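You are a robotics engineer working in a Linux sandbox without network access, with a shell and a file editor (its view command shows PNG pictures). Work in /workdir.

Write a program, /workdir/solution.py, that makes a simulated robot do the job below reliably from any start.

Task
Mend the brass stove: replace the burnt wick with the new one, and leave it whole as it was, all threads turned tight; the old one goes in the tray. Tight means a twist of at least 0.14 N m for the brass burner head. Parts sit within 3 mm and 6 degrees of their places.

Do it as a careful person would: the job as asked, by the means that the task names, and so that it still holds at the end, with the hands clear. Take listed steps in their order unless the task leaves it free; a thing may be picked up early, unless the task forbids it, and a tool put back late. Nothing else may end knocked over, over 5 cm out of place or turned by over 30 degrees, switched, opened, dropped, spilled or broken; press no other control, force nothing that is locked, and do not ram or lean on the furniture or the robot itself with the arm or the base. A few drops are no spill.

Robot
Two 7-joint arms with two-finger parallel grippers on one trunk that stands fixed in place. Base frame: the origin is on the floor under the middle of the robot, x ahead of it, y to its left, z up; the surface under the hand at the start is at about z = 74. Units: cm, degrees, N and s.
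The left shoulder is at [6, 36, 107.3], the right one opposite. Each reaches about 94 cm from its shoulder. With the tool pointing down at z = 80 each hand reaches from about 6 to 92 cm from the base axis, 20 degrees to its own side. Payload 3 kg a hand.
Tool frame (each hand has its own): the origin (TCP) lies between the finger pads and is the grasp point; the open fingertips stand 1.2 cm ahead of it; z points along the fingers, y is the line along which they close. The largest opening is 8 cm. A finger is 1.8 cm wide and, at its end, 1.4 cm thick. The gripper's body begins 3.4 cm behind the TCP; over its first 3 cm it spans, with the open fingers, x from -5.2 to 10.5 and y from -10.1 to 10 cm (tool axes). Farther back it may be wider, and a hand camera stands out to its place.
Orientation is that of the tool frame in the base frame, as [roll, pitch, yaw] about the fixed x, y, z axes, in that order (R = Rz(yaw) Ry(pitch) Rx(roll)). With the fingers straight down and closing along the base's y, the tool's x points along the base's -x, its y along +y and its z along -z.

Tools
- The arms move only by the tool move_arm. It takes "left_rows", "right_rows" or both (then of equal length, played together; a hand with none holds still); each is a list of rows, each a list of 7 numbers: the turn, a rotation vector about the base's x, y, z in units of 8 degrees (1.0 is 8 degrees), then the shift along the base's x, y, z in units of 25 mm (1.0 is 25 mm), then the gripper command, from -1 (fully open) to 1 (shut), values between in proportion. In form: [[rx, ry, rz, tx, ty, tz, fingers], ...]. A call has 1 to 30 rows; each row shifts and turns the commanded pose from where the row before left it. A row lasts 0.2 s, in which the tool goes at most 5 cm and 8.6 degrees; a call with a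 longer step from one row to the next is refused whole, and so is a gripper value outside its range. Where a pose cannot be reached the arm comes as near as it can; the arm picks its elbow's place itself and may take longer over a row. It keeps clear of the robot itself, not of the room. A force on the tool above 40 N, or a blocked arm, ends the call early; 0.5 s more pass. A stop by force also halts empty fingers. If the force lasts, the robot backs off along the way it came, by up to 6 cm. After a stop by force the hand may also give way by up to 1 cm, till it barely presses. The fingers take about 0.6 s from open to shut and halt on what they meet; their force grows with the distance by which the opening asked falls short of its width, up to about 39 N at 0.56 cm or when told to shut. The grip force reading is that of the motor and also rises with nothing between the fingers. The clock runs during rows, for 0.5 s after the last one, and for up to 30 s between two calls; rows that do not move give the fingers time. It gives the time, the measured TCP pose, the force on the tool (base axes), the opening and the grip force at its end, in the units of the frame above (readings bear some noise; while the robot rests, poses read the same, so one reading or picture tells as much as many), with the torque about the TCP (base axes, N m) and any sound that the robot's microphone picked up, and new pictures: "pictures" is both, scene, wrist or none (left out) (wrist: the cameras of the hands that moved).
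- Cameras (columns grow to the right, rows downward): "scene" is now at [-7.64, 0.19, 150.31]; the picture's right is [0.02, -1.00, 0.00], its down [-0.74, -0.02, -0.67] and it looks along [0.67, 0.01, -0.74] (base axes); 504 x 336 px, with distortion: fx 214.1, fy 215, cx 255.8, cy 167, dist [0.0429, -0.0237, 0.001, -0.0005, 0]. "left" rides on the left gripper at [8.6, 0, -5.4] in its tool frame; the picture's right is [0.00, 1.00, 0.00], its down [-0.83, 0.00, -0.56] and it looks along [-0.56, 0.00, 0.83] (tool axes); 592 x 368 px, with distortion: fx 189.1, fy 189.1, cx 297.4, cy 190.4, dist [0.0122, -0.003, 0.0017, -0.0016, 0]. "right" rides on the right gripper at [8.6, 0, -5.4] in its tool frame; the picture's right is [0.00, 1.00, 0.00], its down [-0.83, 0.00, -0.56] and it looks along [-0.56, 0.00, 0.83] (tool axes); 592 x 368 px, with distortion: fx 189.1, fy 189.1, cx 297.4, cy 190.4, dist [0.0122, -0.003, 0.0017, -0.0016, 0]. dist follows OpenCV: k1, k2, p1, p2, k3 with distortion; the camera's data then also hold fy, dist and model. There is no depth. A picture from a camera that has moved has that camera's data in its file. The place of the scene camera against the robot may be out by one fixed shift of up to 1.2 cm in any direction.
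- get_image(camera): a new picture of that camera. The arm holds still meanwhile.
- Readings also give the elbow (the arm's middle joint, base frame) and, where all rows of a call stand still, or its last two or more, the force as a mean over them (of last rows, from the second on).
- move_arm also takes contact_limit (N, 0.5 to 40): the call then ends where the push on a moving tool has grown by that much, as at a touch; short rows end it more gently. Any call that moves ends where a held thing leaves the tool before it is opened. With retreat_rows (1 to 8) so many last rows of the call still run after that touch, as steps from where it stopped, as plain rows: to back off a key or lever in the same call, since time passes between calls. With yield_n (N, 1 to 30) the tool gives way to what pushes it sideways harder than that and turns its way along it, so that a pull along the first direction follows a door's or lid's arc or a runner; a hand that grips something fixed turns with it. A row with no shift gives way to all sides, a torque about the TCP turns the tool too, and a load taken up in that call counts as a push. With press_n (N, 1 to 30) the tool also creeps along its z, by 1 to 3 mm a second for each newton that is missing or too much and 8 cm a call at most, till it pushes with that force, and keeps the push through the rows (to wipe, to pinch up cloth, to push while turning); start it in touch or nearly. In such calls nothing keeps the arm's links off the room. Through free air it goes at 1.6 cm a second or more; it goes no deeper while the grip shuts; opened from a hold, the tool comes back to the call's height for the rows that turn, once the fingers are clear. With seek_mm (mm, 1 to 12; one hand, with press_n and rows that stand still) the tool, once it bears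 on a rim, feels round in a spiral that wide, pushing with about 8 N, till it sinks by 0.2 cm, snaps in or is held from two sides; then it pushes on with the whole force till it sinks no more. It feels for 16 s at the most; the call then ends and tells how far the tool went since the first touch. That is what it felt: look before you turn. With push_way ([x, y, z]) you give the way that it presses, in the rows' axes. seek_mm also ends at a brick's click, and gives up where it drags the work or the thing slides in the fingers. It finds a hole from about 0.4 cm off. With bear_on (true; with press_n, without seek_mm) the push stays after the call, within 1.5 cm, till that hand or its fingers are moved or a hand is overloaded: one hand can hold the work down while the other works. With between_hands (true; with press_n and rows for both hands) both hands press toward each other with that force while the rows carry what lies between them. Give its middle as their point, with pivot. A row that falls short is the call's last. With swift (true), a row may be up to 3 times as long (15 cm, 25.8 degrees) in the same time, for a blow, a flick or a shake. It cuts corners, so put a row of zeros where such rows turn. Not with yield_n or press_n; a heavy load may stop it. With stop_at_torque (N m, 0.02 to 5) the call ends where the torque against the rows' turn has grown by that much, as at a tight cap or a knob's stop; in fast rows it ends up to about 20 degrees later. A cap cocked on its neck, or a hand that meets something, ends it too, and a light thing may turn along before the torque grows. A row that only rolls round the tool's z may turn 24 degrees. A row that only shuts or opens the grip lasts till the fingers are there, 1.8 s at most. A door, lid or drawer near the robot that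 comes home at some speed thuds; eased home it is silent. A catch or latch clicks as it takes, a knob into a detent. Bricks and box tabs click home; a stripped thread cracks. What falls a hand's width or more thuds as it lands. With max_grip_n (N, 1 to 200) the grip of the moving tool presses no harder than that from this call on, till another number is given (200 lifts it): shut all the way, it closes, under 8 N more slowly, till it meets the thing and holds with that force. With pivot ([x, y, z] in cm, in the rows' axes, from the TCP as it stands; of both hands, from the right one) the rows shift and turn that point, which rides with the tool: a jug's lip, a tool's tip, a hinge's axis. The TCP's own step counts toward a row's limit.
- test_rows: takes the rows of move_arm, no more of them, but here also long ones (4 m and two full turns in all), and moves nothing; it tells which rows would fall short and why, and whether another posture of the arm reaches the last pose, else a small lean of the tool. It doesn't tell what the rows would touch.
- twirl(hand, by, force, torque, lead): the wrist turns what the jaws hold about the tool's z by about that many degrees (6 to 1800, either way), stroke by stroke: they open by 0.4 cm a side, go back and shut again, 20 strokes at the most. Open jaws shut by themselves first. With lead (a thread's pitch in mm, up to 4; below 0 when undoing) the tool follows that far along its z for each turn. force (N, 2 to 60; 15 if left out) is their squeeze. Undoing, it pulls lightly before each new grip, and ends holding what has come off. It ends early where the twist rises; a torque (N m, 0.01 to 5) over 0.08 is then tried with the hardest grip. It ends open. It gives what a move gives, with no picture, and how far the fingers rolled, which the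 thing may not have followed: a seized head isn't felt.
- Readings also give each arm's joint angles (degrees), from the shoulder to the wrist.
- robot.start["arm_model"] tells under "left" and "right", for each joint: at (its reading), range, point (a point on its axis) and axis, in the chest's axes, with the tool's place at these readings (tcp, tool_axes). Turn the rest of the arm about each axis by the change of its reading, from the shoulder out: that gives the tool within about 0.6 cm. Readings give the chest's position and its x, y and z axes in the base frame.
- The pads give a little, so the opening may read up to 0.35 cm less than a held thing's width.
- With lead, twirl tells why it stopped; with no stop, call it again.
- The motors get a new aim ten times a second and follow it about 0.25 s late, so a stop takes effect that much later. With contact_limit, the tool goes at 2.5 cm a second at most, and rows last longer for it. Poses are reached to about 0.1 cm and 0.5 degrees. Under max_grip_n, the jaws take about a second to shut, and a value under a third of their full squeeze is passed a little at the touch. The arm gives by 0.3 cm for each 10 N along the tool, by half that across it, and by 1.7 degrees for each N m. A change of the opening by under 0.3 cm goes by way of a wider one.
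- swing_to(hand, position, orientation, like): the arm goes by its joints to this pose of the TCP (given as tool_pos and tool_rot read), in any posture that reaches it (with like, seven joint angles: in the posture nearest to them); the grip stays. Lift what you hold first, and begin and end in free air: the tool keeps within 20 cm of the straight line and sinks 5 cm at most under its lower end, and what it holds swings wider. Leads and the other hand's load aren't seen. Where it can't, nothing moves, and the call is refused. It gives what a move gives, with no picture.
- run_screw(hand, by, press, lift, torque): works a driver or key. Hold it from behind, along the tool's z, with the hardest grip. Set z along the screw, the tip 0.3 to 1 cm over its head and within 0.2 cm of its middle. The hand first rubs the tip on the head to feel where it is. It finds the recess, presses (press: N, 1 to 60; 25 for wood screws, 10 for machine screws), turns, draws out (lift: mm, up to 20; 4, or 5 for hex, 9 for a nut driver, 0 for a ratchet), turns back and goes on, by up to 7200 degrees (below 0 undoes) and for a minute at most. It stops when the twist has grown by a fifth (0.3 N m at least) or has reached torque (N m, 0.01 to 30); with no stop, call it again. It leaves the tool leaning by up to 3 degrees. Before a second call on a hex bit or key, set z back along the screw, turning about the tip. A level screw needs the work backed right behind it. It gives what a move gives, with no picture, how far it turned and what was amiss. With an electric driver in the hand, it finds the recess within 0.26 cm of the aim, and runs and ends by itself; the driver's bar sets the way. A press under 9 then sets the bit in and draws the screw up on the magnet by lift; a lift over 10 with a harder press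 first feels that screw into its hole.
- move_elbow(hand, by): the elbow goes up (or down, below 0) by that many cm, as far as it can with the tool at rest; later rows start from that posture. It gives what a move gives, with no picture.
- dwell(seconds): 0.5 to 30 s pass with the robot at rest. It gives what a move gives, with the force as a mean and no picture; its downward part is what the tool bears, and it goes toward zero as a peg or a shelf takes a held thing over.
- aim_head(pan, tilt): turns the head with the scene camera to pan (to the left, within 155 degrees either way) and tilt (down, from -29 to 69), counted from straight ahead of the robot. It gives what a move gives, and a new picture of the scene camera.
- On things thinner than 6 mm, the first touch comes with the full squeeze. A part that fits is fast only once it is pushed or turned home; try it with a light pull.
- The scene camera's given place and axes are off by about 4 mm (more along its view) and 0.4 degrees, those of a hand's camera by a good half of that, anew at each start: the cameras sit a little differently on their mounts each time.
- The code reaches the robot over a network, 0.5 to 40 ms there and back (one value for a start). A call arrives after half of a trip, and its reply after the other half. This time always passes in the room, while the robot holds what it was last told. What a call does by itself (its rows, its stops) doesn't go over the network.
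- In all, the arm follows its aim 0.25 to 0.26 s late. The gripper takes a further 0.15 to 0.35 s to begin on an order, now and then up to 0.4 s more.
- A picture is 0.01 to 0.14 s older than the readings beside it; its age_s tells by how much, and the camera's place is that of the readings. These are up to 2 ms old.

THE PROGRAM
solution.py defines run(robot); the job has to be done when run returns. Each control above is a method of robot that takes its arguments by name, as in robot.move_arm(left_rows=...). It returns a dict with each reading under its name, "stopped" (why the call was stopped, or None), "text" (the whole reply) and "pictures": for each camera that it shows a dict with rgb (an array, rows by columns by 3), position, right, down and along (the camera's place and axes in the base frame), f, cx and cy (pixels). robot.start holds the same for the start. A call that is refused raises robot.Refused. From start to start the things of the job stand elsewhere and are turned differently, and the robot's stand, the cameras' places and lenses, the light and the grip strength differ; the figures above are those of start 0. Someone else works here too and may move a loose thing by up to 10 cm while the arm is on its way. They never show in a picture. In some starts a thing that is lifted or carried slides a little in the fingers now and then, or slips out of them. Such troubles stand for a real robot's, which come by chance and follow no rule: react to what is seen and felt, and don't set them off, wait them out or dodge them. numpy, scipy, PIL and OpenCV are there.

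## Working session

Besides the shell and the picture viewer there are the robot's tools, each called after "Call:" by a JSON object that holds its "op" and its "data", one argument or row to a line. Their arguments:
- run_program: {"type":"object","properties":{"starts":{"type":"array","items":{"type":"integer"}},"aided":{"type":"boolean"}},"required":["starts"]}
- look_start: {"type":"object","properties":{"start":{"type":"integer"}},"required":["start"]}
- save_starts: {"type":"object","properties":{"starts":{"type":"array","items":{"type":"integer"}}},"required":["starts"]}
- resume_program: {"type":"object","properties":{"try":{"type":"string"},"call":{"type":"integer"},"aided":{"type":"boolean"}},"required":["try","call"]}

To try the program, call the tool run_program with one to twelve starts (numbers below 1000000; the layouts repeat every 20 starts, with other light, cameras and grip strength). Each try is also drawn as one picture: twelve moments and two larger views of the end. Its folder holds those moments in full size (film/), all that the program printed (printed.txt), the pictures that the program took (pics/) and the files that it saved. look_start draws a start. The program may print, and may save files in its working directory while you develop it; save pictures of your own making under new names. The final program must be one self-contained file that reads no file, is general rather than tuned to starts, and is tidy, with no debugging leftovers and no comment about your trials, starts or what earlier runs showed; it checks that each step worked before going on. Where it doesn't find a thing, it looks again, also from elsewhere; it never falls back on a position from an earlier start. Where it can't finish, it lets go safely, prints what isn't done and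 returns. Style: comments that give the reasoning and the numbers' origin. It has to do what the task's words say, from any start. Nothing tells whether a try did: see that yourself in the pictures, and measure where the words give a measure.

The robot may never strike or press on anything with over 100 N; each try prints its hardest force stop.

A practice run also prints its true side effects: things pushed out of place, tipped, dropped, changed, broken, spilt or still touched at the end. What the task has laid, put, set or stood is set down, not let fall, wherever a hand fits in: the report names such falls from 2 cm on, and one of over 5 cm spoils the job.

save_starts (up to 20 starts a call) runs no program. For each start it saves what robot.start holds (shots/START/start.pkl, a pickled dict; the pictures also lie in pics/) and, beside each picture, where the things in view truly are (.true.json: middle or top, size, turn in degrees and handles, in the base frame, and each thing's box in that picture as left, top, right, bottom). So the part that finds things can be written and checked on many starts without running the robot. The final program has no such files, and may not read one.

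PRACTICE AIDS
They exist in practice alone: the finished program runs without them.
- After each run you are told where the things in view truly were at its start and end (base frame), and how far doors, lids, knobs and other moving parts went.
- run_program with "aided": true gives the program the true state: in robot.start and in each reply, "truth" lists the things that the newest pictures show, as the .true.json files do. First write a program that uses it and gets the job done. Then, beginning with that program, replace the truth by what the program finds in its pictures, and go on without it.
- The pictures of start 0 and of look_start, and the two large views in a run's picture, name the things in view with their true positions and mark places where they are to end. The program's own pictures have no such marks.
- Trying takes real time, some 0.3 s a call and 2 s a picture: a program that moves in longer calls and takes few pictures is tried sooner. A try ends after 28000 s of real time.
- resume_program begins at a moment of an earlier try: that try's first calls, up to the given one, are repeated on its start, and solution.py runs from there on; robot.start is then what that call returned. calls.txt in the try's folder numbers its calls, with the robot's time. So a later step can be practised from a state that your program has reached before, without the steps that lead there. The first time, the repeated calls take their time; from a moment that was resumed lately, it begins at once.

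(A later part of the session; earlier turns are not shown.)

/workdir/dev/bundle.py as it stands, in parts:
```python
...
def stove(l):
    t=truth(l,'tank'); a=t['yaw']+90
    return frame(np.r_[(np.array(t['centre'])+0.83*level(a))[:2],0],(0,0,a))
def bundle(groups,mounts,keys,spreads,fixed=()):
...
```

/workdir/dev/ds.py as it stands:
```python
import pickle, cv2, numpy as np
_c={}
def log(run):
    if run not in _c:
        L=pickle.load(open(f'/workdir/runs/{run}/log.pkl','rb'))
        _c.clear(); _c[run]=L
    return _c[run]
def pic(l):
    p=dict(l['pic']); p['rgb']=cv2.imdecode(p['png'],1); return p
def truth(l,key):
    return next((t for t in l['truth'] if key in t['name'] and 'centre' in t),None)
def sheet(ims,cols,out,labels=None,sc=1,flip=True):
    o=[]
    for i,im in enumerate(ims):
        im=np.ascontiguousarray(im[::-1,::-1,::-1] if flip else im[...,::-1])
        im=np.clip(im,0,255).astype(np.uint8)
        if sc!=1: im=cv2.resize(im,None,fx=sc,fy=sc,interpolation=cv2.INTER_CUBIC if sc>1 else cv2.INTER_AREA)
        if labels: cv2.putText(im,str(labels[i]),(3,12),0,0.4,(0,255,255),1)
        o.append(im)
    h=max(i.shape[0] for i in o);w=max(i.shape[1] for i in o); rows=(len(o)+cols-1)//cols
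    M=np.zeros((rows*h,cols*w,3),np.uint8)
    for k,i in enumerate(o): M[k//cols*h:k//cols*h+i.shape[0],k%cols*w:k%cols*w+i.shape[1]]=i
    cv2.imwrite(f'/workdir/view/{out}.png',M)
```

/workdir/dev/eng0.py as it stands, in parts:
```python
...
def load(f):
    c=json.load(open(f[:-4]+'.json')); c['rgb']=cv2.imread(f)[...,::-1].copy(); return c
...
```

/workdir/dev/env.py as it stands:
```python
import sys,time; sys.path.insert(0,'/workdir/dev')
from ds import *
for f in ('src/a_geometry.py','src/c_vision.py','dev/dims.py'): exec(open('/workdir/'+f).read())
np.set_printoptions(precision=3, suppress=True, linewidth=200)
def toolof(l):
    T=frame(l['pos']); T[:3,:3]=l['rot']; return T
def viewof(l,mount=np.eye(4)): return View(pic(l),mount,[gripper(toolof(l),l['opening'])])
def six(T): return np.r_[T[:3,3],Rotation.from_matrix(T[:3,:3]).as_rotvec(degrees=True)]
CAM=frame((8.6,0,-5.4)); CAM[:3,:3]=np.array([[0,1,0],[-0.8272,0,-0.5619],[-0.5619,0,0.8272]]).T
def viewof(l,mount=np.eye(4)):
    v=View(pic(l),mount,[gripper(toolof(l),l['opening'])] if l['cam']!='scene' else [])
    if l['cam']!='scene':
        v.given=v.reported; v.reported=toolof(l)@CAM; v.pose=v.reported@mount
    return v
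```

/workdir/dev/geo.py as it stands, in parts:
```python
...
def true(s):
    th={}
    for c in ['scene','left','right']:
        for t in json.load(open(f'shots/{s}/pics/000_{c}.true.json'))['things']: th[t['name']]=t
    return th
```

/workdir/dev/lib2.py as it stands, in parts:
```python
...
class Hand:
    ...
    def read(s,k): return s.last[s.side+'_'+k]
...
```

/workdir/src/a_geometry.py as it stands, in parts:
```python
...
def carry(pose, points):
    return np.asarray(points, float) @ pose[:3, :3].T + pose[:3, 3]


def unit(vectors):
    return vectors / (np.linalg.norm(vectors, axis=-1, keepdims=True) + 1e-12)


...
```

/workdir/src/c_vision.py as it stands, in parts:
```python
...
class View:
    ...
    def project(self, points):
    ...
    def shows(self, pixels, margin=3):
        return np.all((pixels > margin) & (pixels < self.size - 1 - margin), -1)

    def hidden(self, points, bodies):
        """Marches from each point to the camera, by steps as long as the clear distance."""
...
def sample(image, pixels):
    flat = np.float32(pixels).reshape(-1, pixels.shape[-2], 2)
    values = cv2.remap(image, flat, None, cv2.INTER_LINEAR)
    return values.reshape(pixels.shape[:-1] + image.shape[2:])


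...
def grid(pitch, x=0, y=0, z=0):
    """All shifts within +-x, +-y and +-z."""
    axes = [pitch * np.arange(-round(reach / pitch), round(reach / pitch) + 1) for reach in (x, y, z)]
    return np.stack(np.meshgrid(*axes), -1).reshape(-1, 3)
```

View /workdir/start0/pics/000_scene.png

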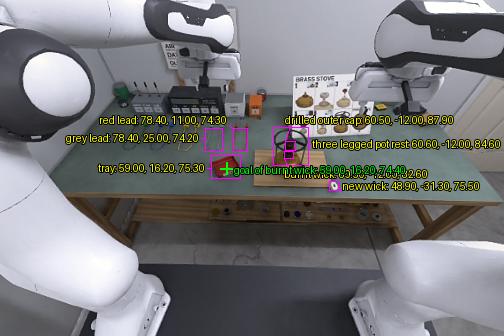

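```bash
cd /workdir; cat dev/a3.py; ls runs; ls runs/009_start9; cat shots/0/pics/*scene*.true.json | head -c 3000
```

```text
class Fail(Exception): pass
def rz(a,v): return Rot.from_euler('z',a,degrees=True).apply(v)
def aimcam(H,target,yaw,lean,dist):
    A=attitude(yaw,(0,-lean))
    p=np.array(target)-A.apply(np.array([8.6,0,-5.4])+dist*np.array([-0.5619,0,0.8272]))
    H.go(p,yaw,(0,-lean))
def pick(H,key,z,gap,yaw=0,off=(0,0,0),force=200,over=None):
    for k in range(3):
        c=np.array(H.where(key)['centre'])+off
        H.go([*c[:2],over or z+4.5],yaw,(0,0),gap=gap); H.look(tag='over '+key)
        if np.linalg.norm(np.array(H.where(key)['centre'])+off-c)<0.5: break
        print('!!MOVED',key); H.up(100)
    H.up(z,contact_limit=5); H.grip(0,max_grip_n=force); H.look(tag='grip '+key)
    return H.opening>0.2
def drop(H,S,gap,rng,zc,key):
    a=np.radians(rng.uniform(-130,-50)); u=np.array([np.cos(a),np.sin(a)]); r=rng.uniform(2.5,6.5)
    H.up(zc,step=1); H.look(tag='held '+key)
    rows=[]; n=12
    for i in range(n):
        rows.append([0,0,0,*(u*1.0/2.5),0,1 if i+3.5<r else 1-gap/4])
    if r<3.5: H.grip(gap,still=0) if False else None
    H.send(rows); H.show('drop %.1f'%r); H.sync(); H.grip(8); H.robot.dwell(seconds=1.5); H.up(100); H.look(key,tag='after drop '+key)
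def job(robot):
    R=Hand(robot,'right'); L=Hand(robot,'left')
    rng=np.random.default_rng(int(abs(R.pos.sum()*100)))
    for t in robot.start['truth']: R.seen[t['name']]=t
    L.seen=R.seen
    L.go([45,45,115],0,(0,0))
    R.go([45,-45,115],0,(0,0))
    robot.aim_head(pan=0,tilt=50); R.look(cam='scene',tag='scene')
    S=np.array(R.where('burner')['centre'][:2])
    R.go([*S,108]); R.look(tag='first')
    for yaw,lean in ((0,0),(80,0),(160,0),(160,-30),(80,-30),(0,-30)):
        aimcam(R,[*S,88],yaw,lean,19); R.look(tag='cal')
    aimcam(R,[*S,88],0,25,22); R.look(tag='cal')
    R.go([*S,100],0,(0,0))
    pick(R,'rest',90.9,1.8,off=(2.15,0,0))
    R.up(90.9+4.6,step=1); R.look(tag='held rest')
    R.go([S[0]+2.15-3.6,S[1]-13.5,R.aim[2]],step=2); R.look(tag='held rest')
    R.up(90.9+1); R.go([S[0]+2,S[1]-42,R.aim[2]]); R.look(tag='held rest'); R.up(88.3); R.up(87,step=0.25,contact_limit=3); R.show('rest down'); R.grip(2); R.up(95); R.look('rest',tag='parked rest')
    R.up(97)
    R.go([*S,97])
    if pick(R,'outer',88.4,5.2): drop(R,S,5.5,rng,91.2,'outer')
    if pick(R,'inner',88.35,3.6): drop(R,S,4,rng,90.4,'inner')
    pick(R,'burner',86.5,5.6,yaw=0); S=R.aim[:2].copy()
    R.go(still=3,press_n=18); R.go(yaw=40,turn=4,press_n=18)
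    for k in range(7):
        R.go(yaw=150,turn=22,press_n=6); R.show('undo')
        if k==6: break
        R.grip(5.6); R.sync(); R.go([*S,86.6],tilt=(0,0)); R.go(yaw=-40,turn=23); R.grip(0)
    R.go(still=1); R.go(R.aim+[0,0,0.2]); R.sync(); R.show('free'); R.up(88,step=0.3); R.look('burner','tank',tag='held burner'); R.go(yaw=0,turn=23)
    drop(R,S,6.5,rng,88.3,'burner')
    R.go([*S,92]); R.look(tag='stem')
    R.go(yaw=90,turn=23); R.look(tag='stem');  R.go(yaw=0,turn=23)
    if pick(R,'burnt',83.8,5.2,force=15): drop(R,S,5.5,rng,87.4,'burnt')
    R.go([*S,92]); R.look(tag='bare')
    R.go(yaw=90,turn=23); R.look(tag='bare'); R.go(yaw=0,turn=23)
    aimcam(R,[*S,82],0,25,18); R.look(tag='bare')
    for d,yaw in (([0,-15],0),([0,-15],90),([0,-15],160)):
        R.up(100); aimcam(R,[*(S+d),75],yaw,-20,32); R.look(tag='survey')
    R.look('cap','burn','wick',tag='scene2',cam='scene')
    for key in ('outer','inner','burner','burnt','new wick'):
        c=np.array(R.where(key)['centre'])
        if c[2]<73 or np.linalg.norm(c[:2]-S)>30: continue
        for yaw in (140,60,-20):
            R.go([*c[:2],max(c[2]+8,90 if np.linalg.norm(c[:2]-S)<17 or c[1]<S[1]-24 else 0)],yaw,(0,0),turn=8); R.look(tag='near '+key)
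        R.up(96)
    R.go(yaw=0)
    if pick(R,'rest',87.3,1.8,off=(2.15,0,0),over=93):
        R.up(95.5,step=1); R.go([S[0]+2.15-3.6,S[1]-13.5,95.5]); R.look(tag='held rest')
        f=rng.uniform(0,1.1); R.go(R.aim+min(f,1)*np.array([3.6,13.5,0]),step=2); R.grip(3); R.show('dropped rest %.2f'%f); robot.dwell(seconds=2); R.sync(); R.up(108); R.grip(8)
        for d,yaw in (([0,-10],0),([0,-10],90),([0,-10],160)):
            aimcam(R,[*(S+d),80],yaw,-20,32); R.look('rest',tag='survey rest')
def run(robot):
    try: job(robot)
    finally: dump()
002_start0
003_start0
004_start0
005_start0
006_start0
007_start0
008_start1
008_start2
008_start3
008_start4
008_start5
008_start6
008_start7
008_start8
009_start10
009_start11
009_start12
009_start13
009_start14
009_start15
009_start16
009_start17
009_start18
009_start9
010_start2
calls.txt
film
film.png
log.pkl
pics
printed.txt
solution.py
{"time_s": 0.0, "things": [{"name": "new wick", "centre": [48.9, -31.3, 75.5], "size": [3.8, 3.8, 1.2], "yaw": 170.0, "tilt": 34, "foot_top_z": [73.6, 77.3], "box": [329, 181, 338, 190]}, {"name": "drilled outer cap", "centre": [60.5, -12.0, 87.9], "size": [3.7, 3.7, 2.9], "yaw": -90.0, "tilt": 0, "foot_top_z": [86.4, 89.3], "box": [285, 141, 295, 150]}, {"name": "three legged pot rest", "centre": [60.6, -12.0, 84.6], "size": [14.0, 13.9, 14.0], "yaw": -90.0, "tilt": 0, "foot_top_z": [77.6, 91.6], "box": [273, 127, 308, 165]}, {"name": "brass burner head", "centre": [60.5, -12.0, 86.2], "size": [4.4, 4.4, 3.6], "yaw": -90.0, "tilt": 0, "foot_top_z": [84.4, 88.0]}, {"name": "burnt wick", "centre": [60.5, -12.0, 82.6], "size": [3.8, 3.8, 1.2], "yaw": -90.0, "tilt": 0, "foot_top_z": [82.0, 83.2], "box": [284, 151, 293, 158]}, {"name": "scrap tray", "top": [59.0, 16.2, 74.4], "size": [10.4, 8.4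], "yaw": -61.0}, {"name": "tray", "centre": [59.0, 16.2, 75.3], "size": [11.0, 9.0, 2.6], "yaw": -61.0, "tilt": 0, "foot_top_z": [74.0, 76.6], "box": [211, 155, 240, 178]}, {"name": "red lead", "centre": [78.4, 11.0, 74.3], "corners": [[71.0, 13.4, 74.2], [70.8, 9.1, 74.2], [88.1, 8.0, 74.6], [88.1, 14.0, 74.6]], "top_z": 74.7, "box": [233, 128, 247, 151]}, {"name": "grey lead", "centre": [78.4, 25.0, 74.2], "corners": [[70.9, 26.9, 74.2], [71.0, 22.6, 74.2], [88.1, 22.0, 74.5], [88.1, 28.0, 74.5]], "top_z": 74.5, "box": [205, 128, 222, 151]}]}
```

```bash
cd /workdir; cat > /tmp/s1.py <<'E'
exec(open('/workdir/dev/env.py').read())
L=log('009_start9')
print([ (i,l['tag']) for i,l in enumerate(L)])
idx=[i for i,l in enumerate(L) if l['tag'] in('first','survey')]+[2,5]
sheet([pic(L[i])['rgb'] for i in idx],2,'out',[L[i]['tag'] for i in idx])
E
python3 /tmp/s1.py
```

```text
[(0, 'scene'), (1, 'first'), (2, 'cal'), (3, 'cal'), (4, 'cal'), (5, 'cal'), (6, 'cal'), (7, 'cal'), (8, 'cal'), (9, 'over rest'), (10, 'grip rest'), (11, 'held rest'), (12, 'held rest'), (13, 'held rest'), (14, 'parked rest'), (15, 'over outer'), (16, 'grip outer'), (17, 'held outer'), (18, 'after drop outer'), (19, 'over inner'), (20, 'grip inner'), (21, 'held inner'), (22, 'after drop inner'), (23, 'over burner'), (24, 'grip burner'), (25, 'held burner'), (26, 'held burner'), (27, 'after drop burner'), (28, 'stem'), (29, 'stem'), (30, 'over burnt'), (31, 'grip burnt'), (32, 'held burnt'), (33, 'after drop burnt'), (34, 'bare'), (35, 'bare'), (36, 'bare'), (37, 'survey'), (38, 'survey'), (39, 'survey'), (40, 'scene2'), (41, 'near inner'), (42, 'near inner'), (43, 'near inner'), (44, 'near burnt'), (45, 'near burnt'), (46, 'near burnt'), (47, 'near new wick'), (48, 'near new wick'), (49, 'near new wick'),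 (50, 'over rest'), (51, 'grip rest'), (52, 'held rest'), (53, 'survey rest'), (54, 'survey rest'), (55, 'survey rest')]
```

View /workdir/view/out.png

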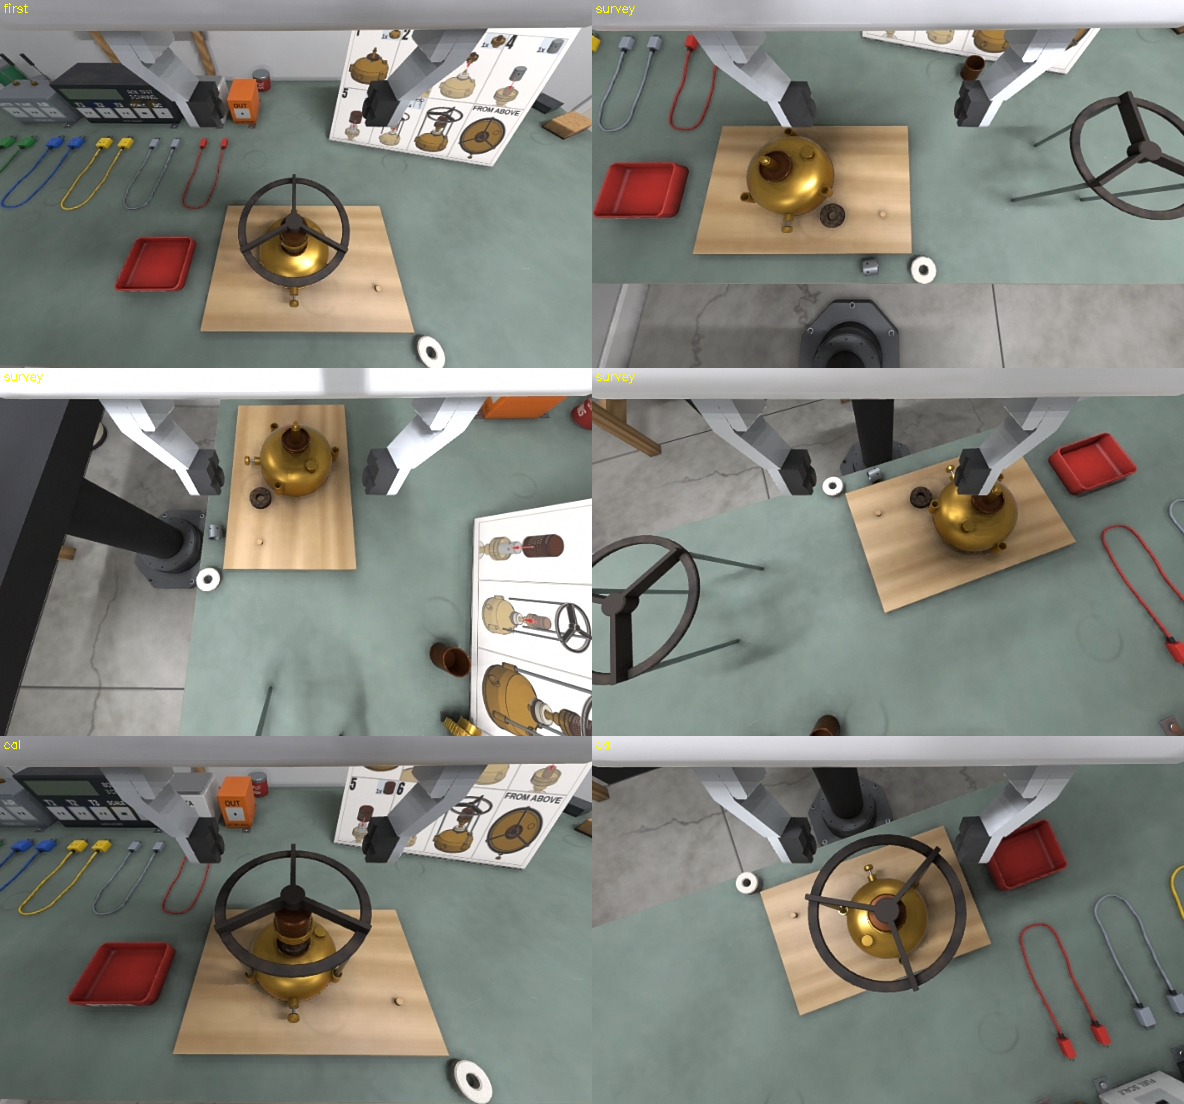

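```bash
cd /workdir; cat dev/e6.py; cat runs/010_start2/printed.txt | cut -c1-220 | head -40; cat dev/fitdims.py
```

```text
def run(robot):
    R=Hand(robot,'right')
    R.go([58,-45,100],0,(0,0),gap=5)
    r=robot.test_rows(right_rows=[[0,0,0,20,0,0,0]]); print({k:v for k,v in r.items() if k!='pictures'})
    r=robot.test_rows(right_rows=[[0,0,0,2,0,0,0],[0,0,-15,0,0,0,0]]); print({k:v for k,v in r.items() if k!='pictures'})
    r=robot.test_rows(right_rows=[[0,0,0,2,0,0,0],[0,0,3,0,0,0,0]]); print({k:v for k,v in r.items() if k!='pictures'})
    for lean in (0,-15,-25,-35,-45,30,45,55,65,80):
        R.go([58,-45,80 if -30<lean<60 else 84],0,(0,-lean))
        R.up(74.5,step=0.25,contact_limit=2); print(lean,round(R.pos[2]-74,2),R.read('tool_rot'),R.torque,R.read('elbow'),(R.last['stopped'] or '')[:70])
        if lean in (-35,55): robot.get_image(camera='scene')
        R.up(84)
    R.go([58,-45,95],0,(0,0))
    for still in (1,1,1,1,1,1,8,8,8,8,8,8):
        R.send([[0]*6+[R.g]]*still); print(still,R.force,R.torque)
    for yaw in (-60,-100,-130,-160,0,120,180,220,260):
        R.go(yaw=yaw); print(yaw,R.yaw,R.read('joint angles'),R.last['time'])
{'stopped': None, 'text': 'right hand would fall short: row 1 (row 1: the arm is stretched; short by 23.2 cm and 0.0 degrees; no clear posture reaches the last pose from here)', 'right hand would fall short': 'row 1 (row
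{'stopped': None, 'text': 'every row is in reach', 'every row is in reach': '', 'truth': [{'name': 'new wick', 'centre': [62.3, -18.6, 75.8], 'size': [3.8, 3.8, 1.2], 'yaw': -56.0, 'tilt': 0, 'foot_top_z': [75.2, 76.4]},
{'stopped': None, 'text': 'every row is in reach', 'every row is in reach': '', 'truth': [{'name': 'new wick', 'centre': [62.3, -18.6, 75.8], 'size': [3.8, 3.8, 1.2], 'yaw': -56.0, 'tilt': 0, 'foot_top_z': [75.2, 76.4]},
0 1.23 [180.0, 0.0, -180.0] [-0.01  0.    0.01] [29.66, -39.01, 129.49] stopped in row 21 (right hand): the force on the tool changed by as mu
-15 1.4 [-180.0, -14.8, -180.0] [0.   0.02 0.05] [30.83, -38.79, 128.5] stopped in row 20 (right hand): the force on the tool changed by as mu
-25 1.52 [-179.9, -25.1, 180.0] [ 0.02 -0.01 -0.04] [32.41, -38.35, 126.01] stopped in row 20 (right hand): the force on the tool changed by as mu
-35 1.5 [-179.9, -35.0, -179.9] [ 0.02 -0.01  0.03] [34.02, -38.58, 123.83] stopped in row 6 (right hand): the force on the tool changed by as muc
-45 1.5 [179.9, -45.1, -179.9] [-0.05  0.    0.  ] [35.96, -38.78, 120.42] stopped in row 6 (right hand): the force on the tool changed by as muc
30 1.51 [180.0, 29.8, -180.0] [ 0.03 -0.01  0.01] [30.33, -46.51, 126.99] stopped in row 20 (right hand): the force on the tool changed by as mu
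!!REACH   t54 [ 58.13 -44.96  81.96] [-179.9, 37.6, -180.0] F [0.6 0.7 1.2] T [-0.01  0.01  0.02] op 4.98 0.0  ['right hand out of reach, approached as far as the arm can: row 2 (row 2: joint 6 at its end (1 is at the sh
!!REACH   t55 [ 58.1  -45.    81.45] [180.0, 37.6, -180.0] F [-0.3 -0.2 -0.7] T [0.01 0.   0.01] op 4.98 0.1  ['right hand out of reach, approached as far as the arm can: row 3 (row 3: joint 6 at its end (1 is at the sho
45 7.45 [180.0, 37.6, -180.0] [0.01 0.   0.01] [26.89, -46.46, 129.81] 
!!REACH   t56 [ 58.11 -45.13  83.68] [179.8, 39.1, 179.9] F [-0.3  0.5  0.5] T [-0.02 -0.01  0.02] op 4.98 0.2  ['right hand out of reach, approached as far as the arm can: row 1 (row 1: joint 6 at its end (1 is at the s
!!REACH   t57 [ 58.11 -45.15  83.35] [179.8, 39.1, 179.9] F [-1.3 -0.6 -0.4] T [-0.02  0.01  0.  ] op 4.98 0.0  ['right hand out of reach, approached as far as the arm can: row 3 (row 3: joint 6 at its end (1 is at the s
55 9.35 [179.8, 39.1, 179.9] [-0.02  0.01  0.  ] [25.65, -46.41, 131.04] 
!!REACH   t59 [ 58.22 -45.16  83.99] [179.8, 39.6, -179.7] F [-0.2 -0.3 -0.1] T [ 0.01 -0.02  0.01] op 4.98 0.1  ['right hand out of reach, approached as far as the arm can: row 1 (row 1: joint 6 at its end (1 is at the 
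!!REACH   t60 [ 58.32 -45.19  83.23] [179.1, 39.5, 179.9] F [ 0.3  0.4 -0.1] T [0.   0.01 0.  ] op 4.98 0.0  ['right hand out of reach, approached as far as the arm can: row 6 (row 6: joint 6 at its end (1 is at the shou
65 9.23 [179.1, 39.5, 179.9] [0.   0.01 0.  ] [25.75, -48.04, 130.75] 
!!REACH   t62 [ 58.41 -45.18  84.03] [179.0, 40.0, 179.9] F [ 0.6  1.  -0.2] T [0.02 0.01 0.02] op 4.98 0.0  ['right hand out of reach, approached as far as the arm can: row 1 (row 1: joint 6 at its end (1 is at the shou
!!REACH   t63 [ 58.45 -45.2   83.76] [179.0, 39.9, 179.9] F [ 0.4 -0.4  0.8] T [ 0.03 -0.02  0.  ] op 4.98 0.1  ['right hand out of reach, approached as far as the arm can: row 3 (row 3: joint 6 at its end (1 is at the s
80 9.76 [179.0, 39.9, 179.9] [ 0.03 -0.02  0.  ] [25.13, -48.7, 130.76] 
1 [-0.2 -0.8  0.1] [0. 0. 0.]
1 [-0.5 -0.5 -0.5] [ 0.   -0.03 -0.02]
1 [ 0.2 -0.8 -0.5] [-0.01  0.   -0.03]
1 [-0.4 -0.6 -0.4] [ 0.   -0.03  0.04]
1 [0.1 1.2 0.6] [-0.02  0.    0.01]
1 [ 0.   0.2 -0.2] [ 0.01 -0.01  0.  ]
8 [-0.8 -0.4 -0.2] [ 0.    0.04 -0.01]
8 [-0.1  0.7 -0.4] [-0.02 -0.03  0.  ]
8 [-0.1  0.7 -0.9] [ 0.02 -0.02 -0.01]
8 [ 0.7  0.5 -0.5] [ 0.02  0.   -0.01]
8 [ 0.1 -0.9  0.5] [-0.01  0.02  0.01]
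8 [-0.1  0.2  0.3] [0.   0.01 0.05]
-60 -60 [-18.1, 6.0, 8.2, 130.6, -1.0, 43.8, 51.0] 85.1
-100 -100 [-15.4, 6.0, 5.6, 130.5, -0.5, 43.6, 90.7] 86.6
-130 -130 [-0.4, 6.1, -9.6, 130.5, 1.9, 43.5, 118.7] 88.0
-160 -160 [68.6, 36.7, -82.5, 127.6, 46.0, 56.6, 118.4] 89.8
0 0 [49.9, 11.9, -60.2, 130.2, 14.6, 45.0, -20.4] 94.3
120 120 [33.6, 8.1, -43.7, 130.7, 7.8, 43.5, -135.7] 97.9
180 180 [26.1, 7.4, -36.2, 130.6, 6.7, 43.5, -194.8] 100.0
exec(open('/workdir/dev/bundle.py').read())
groups=[];mounts={}
for s in (9,10,12,15,17,18):
    L=log(f'009_start{s}'); mounts[s]=pickle.load(open('/workdir/dev/mounts.pkl','rb'))[s]
    T=lambda *t:[l for l in L if l['tag'] in t]
    obs=[(viewof(l),on('rest','tank','head','outer','wick')) for l in T('first','cal','over rest')]
    obs+=[(viewof(l),on('tank','head','outer','wick')) for l in T('over outer')]
    obs+=[(viewof(l),on('tank','head','inner','wick')) for l in T('over inner','after drop outer')]
    obs+=[(viewof(l),on('tank','head','wick')) for l in T('over burner','after drop inner')]
    groups.append(dict(start=s,pose=stove(L[2]),free=[1,1,0,0,0,2],obs=obs))
    groups.append(dict(start=s,pose=stove(T('bare')[0]),free=[1,1,0,0,0,2],obs=[(viewof(l),on('tank')) for l in T('bare','after drop burnt','survey')]))
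    for n in ('outer','inner','wick','head'):
        l=T('held '+NAME[n])[-1]; t=truth(l,NAME[n]); g=T('grip '+NAME[n])[0]
        z=Z0[n]+l['pos'][2]-g['pos'][2] if n!='head' else t['foot_top_z'][0]
        groups.append(dict(start=s,pose=frame(np.r_[t['centre'][:2],z]),free=[.2,.2,0,0,0,0],obs=[(viewof(l),[(n,np.eye(4))])]))
    t=truth(T('near new wick')[0],'new wick'); assert t['tilt']==0
    groups.append(dict(start=s,pose=frame(np.r_[t['centre'][:2],t['foot_top_z'][0]]),free=[.2,.2,0,0,0,0],obs=[(viewof(l),[('wick',np.eye(4))]) for l in T('near new wick')]))
keys=[k for k in D if k not in ('t_z0','rod','di_z0','co_h','so_ri','di_ri','w_r','w_h','w_ci','fi_z0','be_c','tu_c','i_c','o_c','t_z1','di_r0','co_r')]
bundle(groups,mounts,['t_h'],[2,1.5])
bundle(groups,mounts,keys,[1.5,1.5,1,1,1,0.8,0.8])
print({k:D[k] for k in keys})
for s in mounts: print(s,six(mounts[s]))
S={k:f() for k,f in shapes(D).items()}
ims=[]
for g,i in ((4,0),(5,0),(6,0),(6,1),(1,0),(1,2),(1,3),(1,5)):
    G=groups[7+g]; v,p=G['obs'][i]; B=[Body(S[n],G['pose']@o) for n,o in p]
    ims.append(draw(v,B,sc=480))
sheet(ims,4,'a')
```

```bash
cd /workdir; cat > /tmp/s2.py <<'E'
import json,glob,numpy as np
for s in range(20):
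    T=json.load(open(glob.glob(f'shots/{s}/pics/*scene*.true.json')[0]))['things']
    for f in glob.glob(f'shots/{s}/pics/*.true.json'): T+=json.load(open(f))['things']
    g=lambda k:next((t for t in T if t['name']==k),None)
    b=g('brass burner head') or g('drilled outer cap') or g('three legged pot rest'); t=g('tray'); w=g('new wick')
    S=np.array(b['centre'][:2]); 
    print(s,S,'R %.0f L %.0f'%(np.linalg.norm(S-[6,-36]),np.linalg.norm(S-[6,36])), t and ('tray',np.round(t['centre'][:2]-S,1).tolist(),t['yaw'],'R %.0f'%np.linalg.norm(np.array(t['centre'][:2])-[6,-36])), w and (np.round(w['centre'][:2]-S,1).tolist(),w['centre'][2],w['tilt']))
E
python3 /tmp/s2.py; ls runs/010_start2/film | head
```

```text
0 [ 60.5 -12. ] R 60 L 73 ('tray', [-1.5, 28.2], -61.0, 'R 74') ([-11.6, -19.3], 75.5, 34)
1 [ 55.5 -12. ] R 55 L 69 ('tray', [-5.3, 28.7], -110.0, 'R 69') ([-6.5, -20.3], 75.3, 24)
2 [65.5 -2. ] R 69 L 71 ('tray', [-0.8, 23.0], -100.0, 'R 82') ([-3.2, -16.6], 75.8, 0)
3 [65.5 -7. ] R 66 L 73 ('tray', [-1.4, 27.1], -107.0, 'R 81') ([0.9, -11.1], 75.8, 0)
4 [ 55.5 -12. ] R 55 L 69 ('tray', [-4.2, 26.4], -66.0, 'R 68') ([-8.5, -20.5], 75.2, 23)
5 [ 70.5 -17. ] R 67 L 83 None ([-2.3, -25.3], 74.6, 0)
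6 [60.5 -2. ] R 64 L 66 ('tray', [-2.0, 24.1], -75.0, 'R 78') ([-9.3, -12.9], 75.8, 0)
7 [50.5  3. ] R 59 L 55 ('tray', [-6.0, 24.0], -91.0, 'R 74') ([-6.9, -26.6], 74.6, 0)
8 [ 60.5 -12. ] R 60 L 73 ('tray', [-2.1, 28.0], -120.0, 'R 74') ([-14.2, -15.0], 74.6, 0)
9 [65.5 -2. ] R 69 L 71 ('tray', [-2.0, 25.3], -90.0, 'R 83') ([-14.3, -20.6], 74.6, 0)
10 [65.5 -7. ] R 66 L 73 ('tray', [-5.1, 25.7], -73.0, 'R 77') ([-1.5, -14.7], 75.8, 0)
11 [ 55.5 -12. ] R 55 L 69 ('tray', [-1.3, 27.6], -82.0, 'R 71') ([2.7, -13.8], 75.8, 0)
12 [ 60.5 -12. ] R 60 L 73 ('tray', [-2.4, 27.2], -104.0, 'R 73') ([-14.2, -15.5], 74.6, 0)
13 [60.5  3. ] R 67 L 64 ('tray', [-0.6, 26.9], -108.0, 'R 85') ([-6.2, -23.8], 74.6, 0)
14 [ 55.5 -12. ] R 55 L 69 ('tray', [-5.6, 25.1], -57.0, 'R 66') ([-12.4, -12.1], 75.6, 43)
15 [55.5 -7. ] R 57 L 66 ('tray', [-8.1, 23.2], -95.0, 'R 67') ([-8.6, -12.1], 75.8, 0)
16 [60.5 -2. ] R 64 L 66 ('tray', [0.4, 25.3], -85.0, 'R 81') ([-11.7, -16.9], 75.8, 0)
17 [55.5 -7. ] R 57 L 66 ('tray', [-0.7, 26.1], -102.0, 'R 74') ([-8.3, -26.1], 74.6, 0)
18 [55.5 -7. ] R 57 L 66 ('tray', [-7.5, 28.1], -94.0, 'R 71') ([-9.2, -22.0], 74.6, 0)
19 [65.5 -2. ] R 69 L 71 ('tray', [-4.9, 26.2], -83.0, 'R 81') ([2.2, -12.0], 75.8, 0)
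00_0s.png
01_16s.png
02_22s.png
03_33s.png
04_47s.png
05_53s.png
06_63s.png
07_69s.png
08_81s.png
09_94s.png
```

```bash
cd /workdir; cat > /tmp/s3.py <<'E'
exec(open('/workdir/dev/bundle.py').read())
import matplotlib; matplotlib.use('Agg'); import matplotlib.pyplot as plt
M=pickle.load(open('/workdir/dev/mounts.pkl','rb'))
R=dict(outer=1.4,inner=0.9,burner=1.3,burnt=1.3); R['new wick']=1.4; R['tray']=3; R['tank']=3.5
acc={k:[] for k in list(R)+['mat','board']}
def feat(c,mat):
    l=np.log(c+4)-np.log(mat+4); return np.c_[l[:,0]-l[:,1],l[:,1]-l[:,2],l[:,1]]
rng=np.random.default_rng(0)
for s in range(9,19):
    L=log(f'009_start{s}'); S=stove(L[2])[:3,3]; mats=[]
    for l in L:
        if l['tag'] in('first','survey') or l['tag'].startswith('near'):
            v=viewof(l,M[s]); P=grid(0.5,10,6)+S+[0,-30,74]; px=v.project(P); ok=v.shows(px); 
            if ok.sum()>100: mats.append(np.median(sample(v.rgb,px[ok]),0))
    mat=mats[0]; print(s,mat,np.round([m[1]/mat[1] for m in mats],2))
    for l in L:
        if l['tag']!='survey': continue
        v=viewof(l,M[s])
        for k,r in R.items():
            t=truth(l,k)
            if t is None or t['centre'][2]<73: continue
            P=np.array(t['centre'])+r*unit(rng.normal(size=(60,3)))*[1,1,0.5]*rng.uniform(0,1,(60,1))**.33
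            if k=='tank': P[:,2]=79
            px=v.project(P); ok=v.shows(px)&~v.hidden(P,v.blockers)
            if ok.any(): acc[k].append(feat(sample(v.rgb,px[ok]),mat))
        for k,P in (('mat',grid(1,13,4)+S+[0,-27,74]),('board',grid(1,9,3)+S+[-1,11,75.2])):
            px=v.project(P); ok=v.shows(px)&~v.hidden(P,v.blockers)
            if ok.any(): acc[k].append(feat(sample(v.rgb,px[ok]),mat))
fig,ax=plt.subplots(1,2,figsize=(16,8))
for k,a in acc.items():
    a=np.concatenate(a); print(k,len(a),np.percentile(a,[10,50,90],axis=0).T.round(2).tolist())
    a=a[rng.permutation(len(a))[:600]]
    ax[0].scatter(a[:,0],a[:,1],s=4,label=k); ax[1].scatter(a[:,0]+a[:,1],a[:,2],s=4)
ax[0].legend(); ax[0].grid(); ax[1].grid(); plt.tight_layout(); plt.savefig('view/out.png',dpi=75)
E
python3 /tmp/s3.py
```

```text
Traceback (most recent call last):
  File "/tmp/s3.py", line 2, in <module>
    import matplotlib; matplotlib.use('Agg'); import matplotlib.pyplot as plt
    ^^^^^^^^^^^^^^^^^
ModuleNotFoundError: No module named 'matplotlib'
```

```bash
cd /workdir; python3 - <<'E'
s=open('/tmp/s3.py').read()
s=s.replace("import matplotlib; matplotlib.use('Agg'); import matplotlib.pyplot as plt\n","")
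s=s[:s.index('fig,ax')]+'''
im=np.full((700,1400,3),255,np.uint8); C=[(0,0,200),(200,0,0),(0,180,220),(0,0,0),(200,0,200),(80,80,255),(0,120,120),(0,180,0),(150,150,150)]
for x in np.arange(-.5,2,.5): cv2.line(im,(int(100+x*330),0),(int(100+x*330),700),(220,220,220)); cv2.line(im,(0,int(600-x*330)),(700,int(600-x*330)),(220,220,220))
for i,(k,a) in enumerate(acc.items()):
    a=np.concatenate(a); print(k,len(a),np.percentile(a,[10,50,90],axis=0).T.astype(float).round(2).tolist())
    a=a[rng.permutation(len(a))[:600]]
    cv2.putText(im,k,(5,15+15*i),0,.5,C[i])
    for p in a:
        cv2.circle(im,(int(100+p[0]*330),int(600-p[1]*330)),1,C[i],-1); cv2.circle(im,(int(800+(p[0]+p[1])*280),int(200-p[2]*220)),1,C[i],-1)
cv2.imwrite('view/out.png',im)
'''
open('/tmp/s3.py','w').write(s)
E
python3 /tmp/s3.py
```

```text
9 [134.868 149.734 142.944] [1.   1.01 1.09 1.01 0.96 0.94 1.07 1.01 1.03 0.97 0.98]
10 [ 94.42  104.805  98.537] [1.   0.91 1.05 1.07 0.96 1.07 1.   1.03 0.98 1.01 1.01 1.04 1.11 1.01 1.03]
11 [100.609 119.3   124.186] [1.   1.02 1.07 1.01 1.05 1.   0.95 1.02 1.05 1.16 0.98 1.06 1.13 1.01]
12 [81.537 92.352 89.251] [1.   0.98 1.05 1.01 1.02 1.07 0.95 1.12 1.   1.06 1.13 0.94 1.08 1.   1.03 0.87]
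13 [102.918 116.241 111.643] [1.   0.91 1.   0.93 0.96 0.96 0.91 1.01 0.99 0.93 0.93 0.94 0.93 0.91 0.87]
14 [126.641 135.824 123.912] [1.   1.05 0.93 0.93 0.95 0.93 0.86 0.95 0.89 0.97 1.   0.94 1.   1.   1.   0.93]
15 [120.58  131.658 120.289] [1.   0.93 1.03 1.   1.02 1.06 0.95 1.   0.98 0.97 1.06 0.95 0.97 0.98 1.07 1.12 1.  ]
16 [ 93.701 101.833  95.23 ] [1.   1.13 1.02 1.07 1.14 1.06 1.09 1.07 1.04 1.02 1.06 1.03 1.  ]
17 [ 91.952 105.841  99.794] [1.   0.97 1.01 0.92 1.12 0.9  1.18 1.04 0.93 0.93 0.8  0.75]
18 [ 92.624 108.572 103.642] [1.   1.05 1.07 1.   1.05 1.12 1.06 1.03 0.91 0.9 ]
outer 1376 [[0.54, 0.64, 0.86], [0.31, 0.42, 0.59], [-2.25, -1.3, -0.22]]
inner 1417 [[0.04, 0.07, 0.1], [-0.1, -0.08, -0.04], [-0.7, -0.21, 0.29]]
burner 1277 [[0.36, 0.49, 0.68], [0.48, 0.79, 1.15], [-1.5, -0.85, -0.17]]
burnt 1493 [[0.27, 0.32, 0.42], [0.12, 0.17, 0.66], [-1.84, -1.17, -0.77]]
new wick 1800 [[0.09, 0.13, 0.16], [-0.03, -0.02, 0.04], [-0.75, 0.29, 0.57]]Traceback (most recent call last):
  File "/tmp/s3.py", line 32, in <module>
    a=np.concatenate(a); print(k,len(a),np.percentile(a,[10,50,90],axis=0).T.astype(float).round(2).tolist())
ValueError: need at least one array to concatenate
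```

```bash
cd /workdir; sed -i 's/^    a=np.concatenate(a); print(k,len(a),np.perc/    if not a: continue\n    a=np.concatenate(a); print(k,len(a),np.perc/' /tmp/s3.py; python3 /tmp/s3.py | tail -9
```

```text
18 [ 92.624 108.572 103.642] [1.   1.05 1.07 1.   1.05 1.12 1.06 1.03 0.91 0.9 ]
outer 1376 [[0.54, 0.64, 0.86], [0.31, 0.42, 0.59], [-2.25, -1.3, -0.22]]
inner 1417 [[0.04, 0.07, 0.1], [-0.1, -0.08, -0.04], [-0.7, -0.21, 0.29]]
burner 1277 [[0.36, 0.49, 0.68], [0.48, 0.79, 1.15], [-1.5, -0.85, -0.17]]
burnt 1493 [[0.27, 0.32, 0.42], [0.12, 0.17, 0.66], [-1.84, -1.17, -0.77]]
new wick 1800 [[0.09, 0.13, 0.16], [-0.03, -0.02, 0.04], [-0.75, 0.29, 0.57]]
tank 1449 [[0.35, 0.38, 0.68], [0.49, 0.79, 0.98], [-1.64, -0.86, -0.07]]
mat 7127 [[-0.01, 0.0, 0.01], [-0.01, -0.0, 0.01], [-0.09, 0.03, 0.11]]
board 2140 [[0.28, 0.3, 0.35], [0.23, 0.26, 0.45], [-0.56, -0.13, 0.09]]
```

View /workdir/view/out.png

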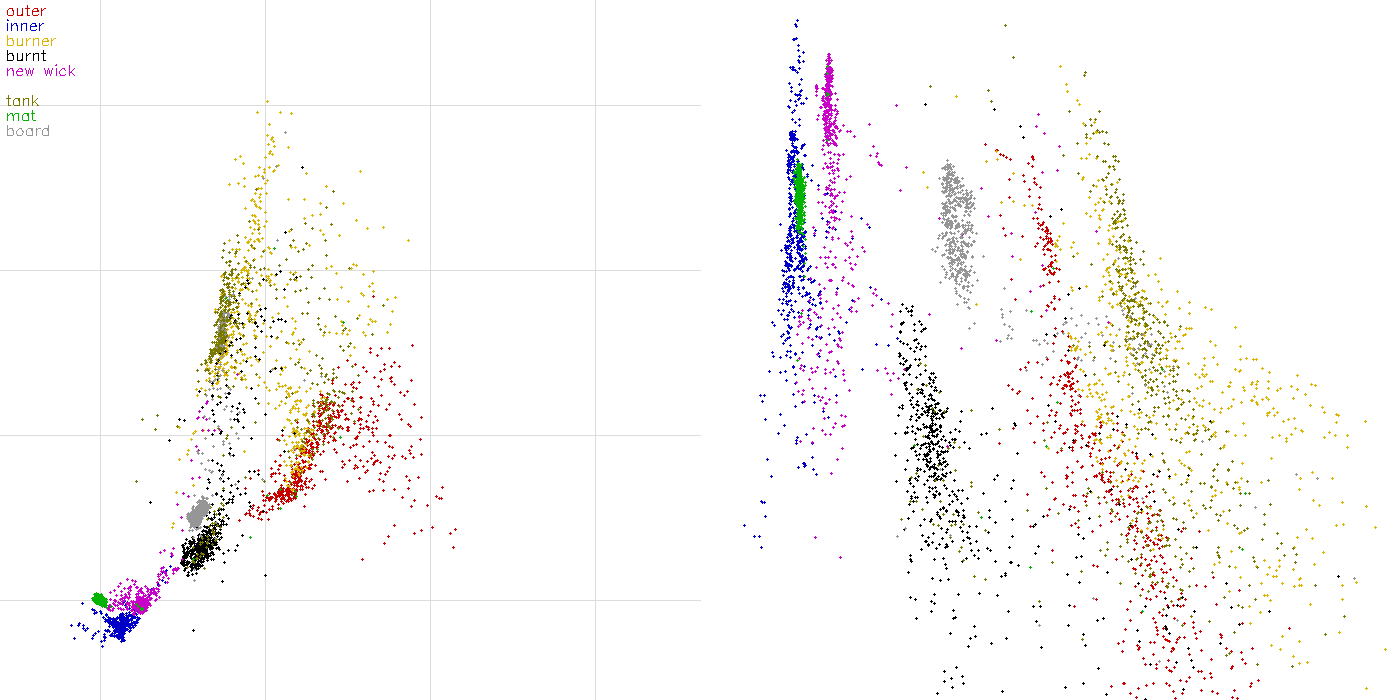

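```bash
cd /workdir; grep -h "in hand" runs/008_start*/printed.txt | awk '{print}' | cut -c1-140 | grep -v tank | awk -F'in hand' '{split($2,a,/[][ ]+/); x=a[2];y=a[3];z=a[4]; if (x*x+y*y<9 && z<2.8 && z>-1) print}' | awk '{k=$2 $3; print k, $0}' | sort | awk '{$1="";print}' | sed 's/ \+/ /g' | awk -F'in hand' '{split($1,b," "); n=split($1,c," "); print b[2],b[3],"tilt",c[n],$2}' | awk '{printf "%s | ", $0; if (NR%3==0) print ""}' | head -60; grep -H "STOP" runs/008_start*/printed.txt | grep -v "torque\|twist" | cut -c1-260 | head -20
```

```text
runs/008_start3/printed.txt:!!STOP    t75 [ 66.39 -37.95  82.89] [-180.0, 0.0, 179.9] F [ 0.   0.1 -0.2] T [ 0.01 -0.03  0.02] op 0.0 17.3 stopped in row 7 (right hand): the force on the tool passed its limit at 40 N (the readings are from after the ['heard: t
runs/008_start7/printed.txt:!!STOP    t130 [50.52  2.62 96.89] [-179.7, -0.1, -180.0] F [-0.1 -0.3  0.3] T [ 0.03 -0.01 -0.03] op 0.0 25.9 stopped in row 6 (right hand): the held thing left the tool; the commanded pose is now the measured one ['heard: thud']
runs/008_start8/printed.txt:!!STOP    t52 [ 68.5  -41.96  94.39] [-180.0, -0.3, -180.0] F [0.1 0.1 1.7] T [0.01 0.   0.  ] op 0.0 32.7 stopped in row 1 (right hand): the held thing left the tool; the commanded pose is now the measured one 
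```

```bash
cd /workdir; cat > /tmp/s4.py <<'E'
exec(open('/workdir/dev/bundle.py').read())
M=pickle.load(open('/workdir/dev/mounts.pkl','rb'))
L=log('009_start9'); ims=[]
for i in (37,16):
    l=L[i]; v=viewof(l,M[9]); T=toolof(l); o=l['opening']/2
    im=cv2.resize(np.uint8(v.rgb[200:,100:500]),None,fx=3,fy=3,interpolation=cv2.INTER_CUBIC)
    def dot(p,c):
        q=(v.project(carry(T,np.array([p],float)))[0]-[100,200])*3+1; cv2.circle(im,(int(q[0]),int(q[1])),2,c,-1)
    for s in (1,-1):
        for y in np.arange(0,6.1,1):
            for z in np.arange(1.2,-4,-1): dot((0.9,s*(o+y),z),(255,0,0) if y else (255,255,0))
    for y in range(-10,11):
        for x in (2,3,4): dot((x,y,-3.4),(0,0,255))
    ims.append(im)
sheet(ims,1,'out')
E
python3 /tmp/s4.py
```

```text
(no output)
```

View /workdir/view/out.png

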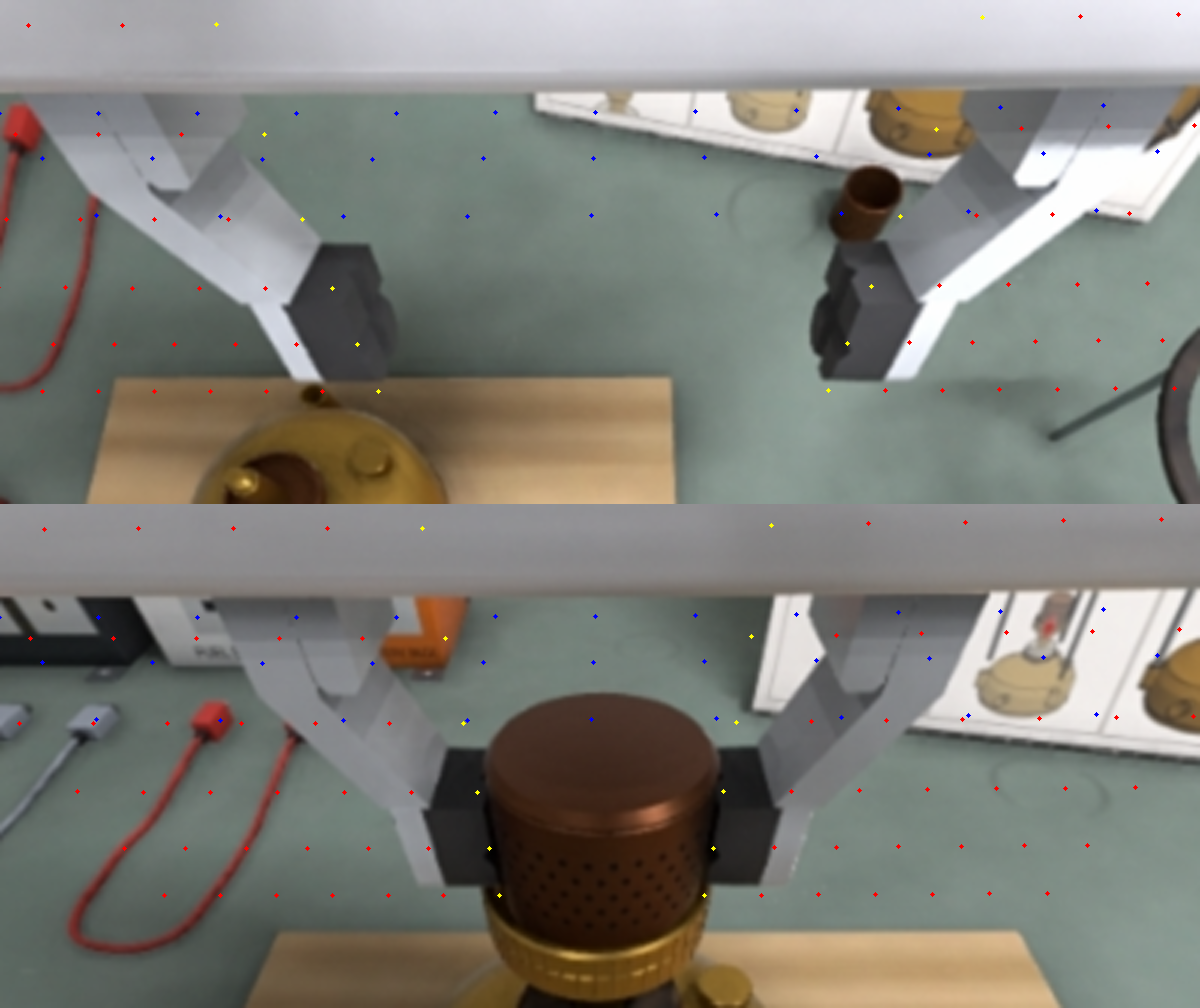

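```bash
cd /workdir; for s in 1 2 3 4 5 6 7 8; do echo "== $s"; grep "in hand" runs/008_start$s/printed.txt | python3 -c "
import sys,re
for l in sys.stdin:
    a,b=l.split('in hand'); v=[float(x) for x in re.findall(r'-?[\d.]+',b)]
    if 'tank' in a or v[0]**2+v[1]**2>9 or not -1<v[2]<8: continue
    print(a.split()[2][:5],a.split()[-1],'(%.1f %.1f %.1f)'%tuple(v),end='; ')
print()"; done | cut -c1-1500
```

```text
== 1

== 2

== 3

== 4

== 5

== 6

== 7

== 8
```

```bash
cd /workdir; head -c 2500 runs/008_start3/printed.txt; echo; grep -n -i "slid" runs/00*/printed.txt runs/00*/calls.txt | cut -c1-200 | head; sed -n 1,200p runs/008_start3/printed.txt | grep -n -B8 -A3 "STOP" | cut -c1-220 | head -40
```

```text
grip rest (array([ 2.13, -0.02,  6.37]), 0, -90.0) 0.52 22.0 23.5
put rest dz 0.02
    [65.4, -54.9, 81.0] 0
grip outer (array([-0.18,  0.03,  0.65]), 0, -90.0) 3.68 22.5 46.2
put outer dz -0.03
    [73.5, -37.2, 75.4] 0
grip inner (array([-0.04, -0.01,  1.04]), 0, -90.0) 2.17 21.9 67.4
!!STOP    t75 [ 66.39 -37.95  82.89] [-180.0, 0.0, 179.9] F [ 0.   0.1 -0.2] T [ 0.01 -0.03  0.02] op 0.0 17.3 stopped in row 7 (right hand): the force on the tool passed its limit at 40 N (the readings are from after the ['heard: thud', 'stops so far: 1, the hardest at 40 N']
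!!SLIDE inner lowered t 74.7 (array([-0.07, -0.03,  1.04]), 0, -74.0) -> (array([ 3.29, -1.26,  7.79]), 90, -69.0) op 0.0 at [ 66.39 -37.95  82.89]
      * small inner cap [63.1, -39.2, 75.1] -69.0 90 in hand [ 3.29 -1.26  7.79]
FAIL inner

runs/008_start3/printed.txt:9:!!SLIDE inner lowered t 74.7 (array([-0.07, -0.03,  1.04]), 0, -74.0) -> (array([ 3.29, -1.26,  7.79]), 90, -69.0) op 0.0 at [ 66.39 -37.95  82.89]
runs/008_start5/printed.txt:14:!!SLIDE inner first t 111.0 (array([-1.5 ,  5.93,  0.85]), 0, -91.0) -> (array([-1.48,  6.  ,  3.35]), 0, -91.0) op 0.01 at [ 70.42 -34.    79.64]
runs/008_start7/printed.txt:19:!!SLIDE outer carried t 130.2 (array([ 0.06, -0.03,  0.52]), 0, -90.0) -> (array([-5.82, -6.51, 20.31]), 180, 150.0) op 0.0 at [50.52  2.62 96.89]
runs/008_start8/printed.txt:5:!!SLIDE outer carried t 50.7 (array([0.02, 0.04, 0.5 ]), 0, -90.0) -> (array([-0.38, -1.45, 17.01]), 1, -90.0) op 2.67 at [ 68.45 -42.05  97.01]
runs/008_start8/printed.txt:7:!!SLIDE outer lowered t 51.8 (array([-0.38, -1.45, 17.01]), 1, -90.0) -> (array([-0.4 , -1.64, 18.99]), 0, -90.0) op 0.0 at [ 68.5  -41.96  94.39]
1-grip rest (array([ 2.13, -0.02,  6.37]), 0, -90.0) 0.52 22.0 23.5
2-put rest dz 0.02
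3-    [65.4, -54.9, 81.0] 0
4-grip outer (array([-0.18,  0.03,  0.65]), 0, -90.0) 3.68 22.5 46.2
5-put outer dz -0.03
6-    [73.5, -37.2, 75.4] 0
7-grip inner (array([-0.04, -0.01,  1.04]), 0, -90.0) 2.17 21.9 67.4
8:!!STOP    t75 [ 66.39 -37.95  82.89] [-180.0, 0.0, 179.9] F [ 0.   0.1 -0.2] T [ 0.01 -0.03  0.02] op 0.0 17.3 stopped in row 7 (right hand): the force on the tool passed its limit at 40 N (the readings are from after 
9-!!SLIDE inner lowered t 74.7 (array([-0.07, -0.03,  1.04]), 0, -74.0) -> (array([ 3.29, -1.26,  7.79]), 90, -69.0) op 0.0 at [ 66.39 -37.95  82.89]
10-      * small inner cap [63.1, -39.2, 75.1] -69.0 90 in hand [ 3.29 -1.26  7.79]
11-FAIL inner
```

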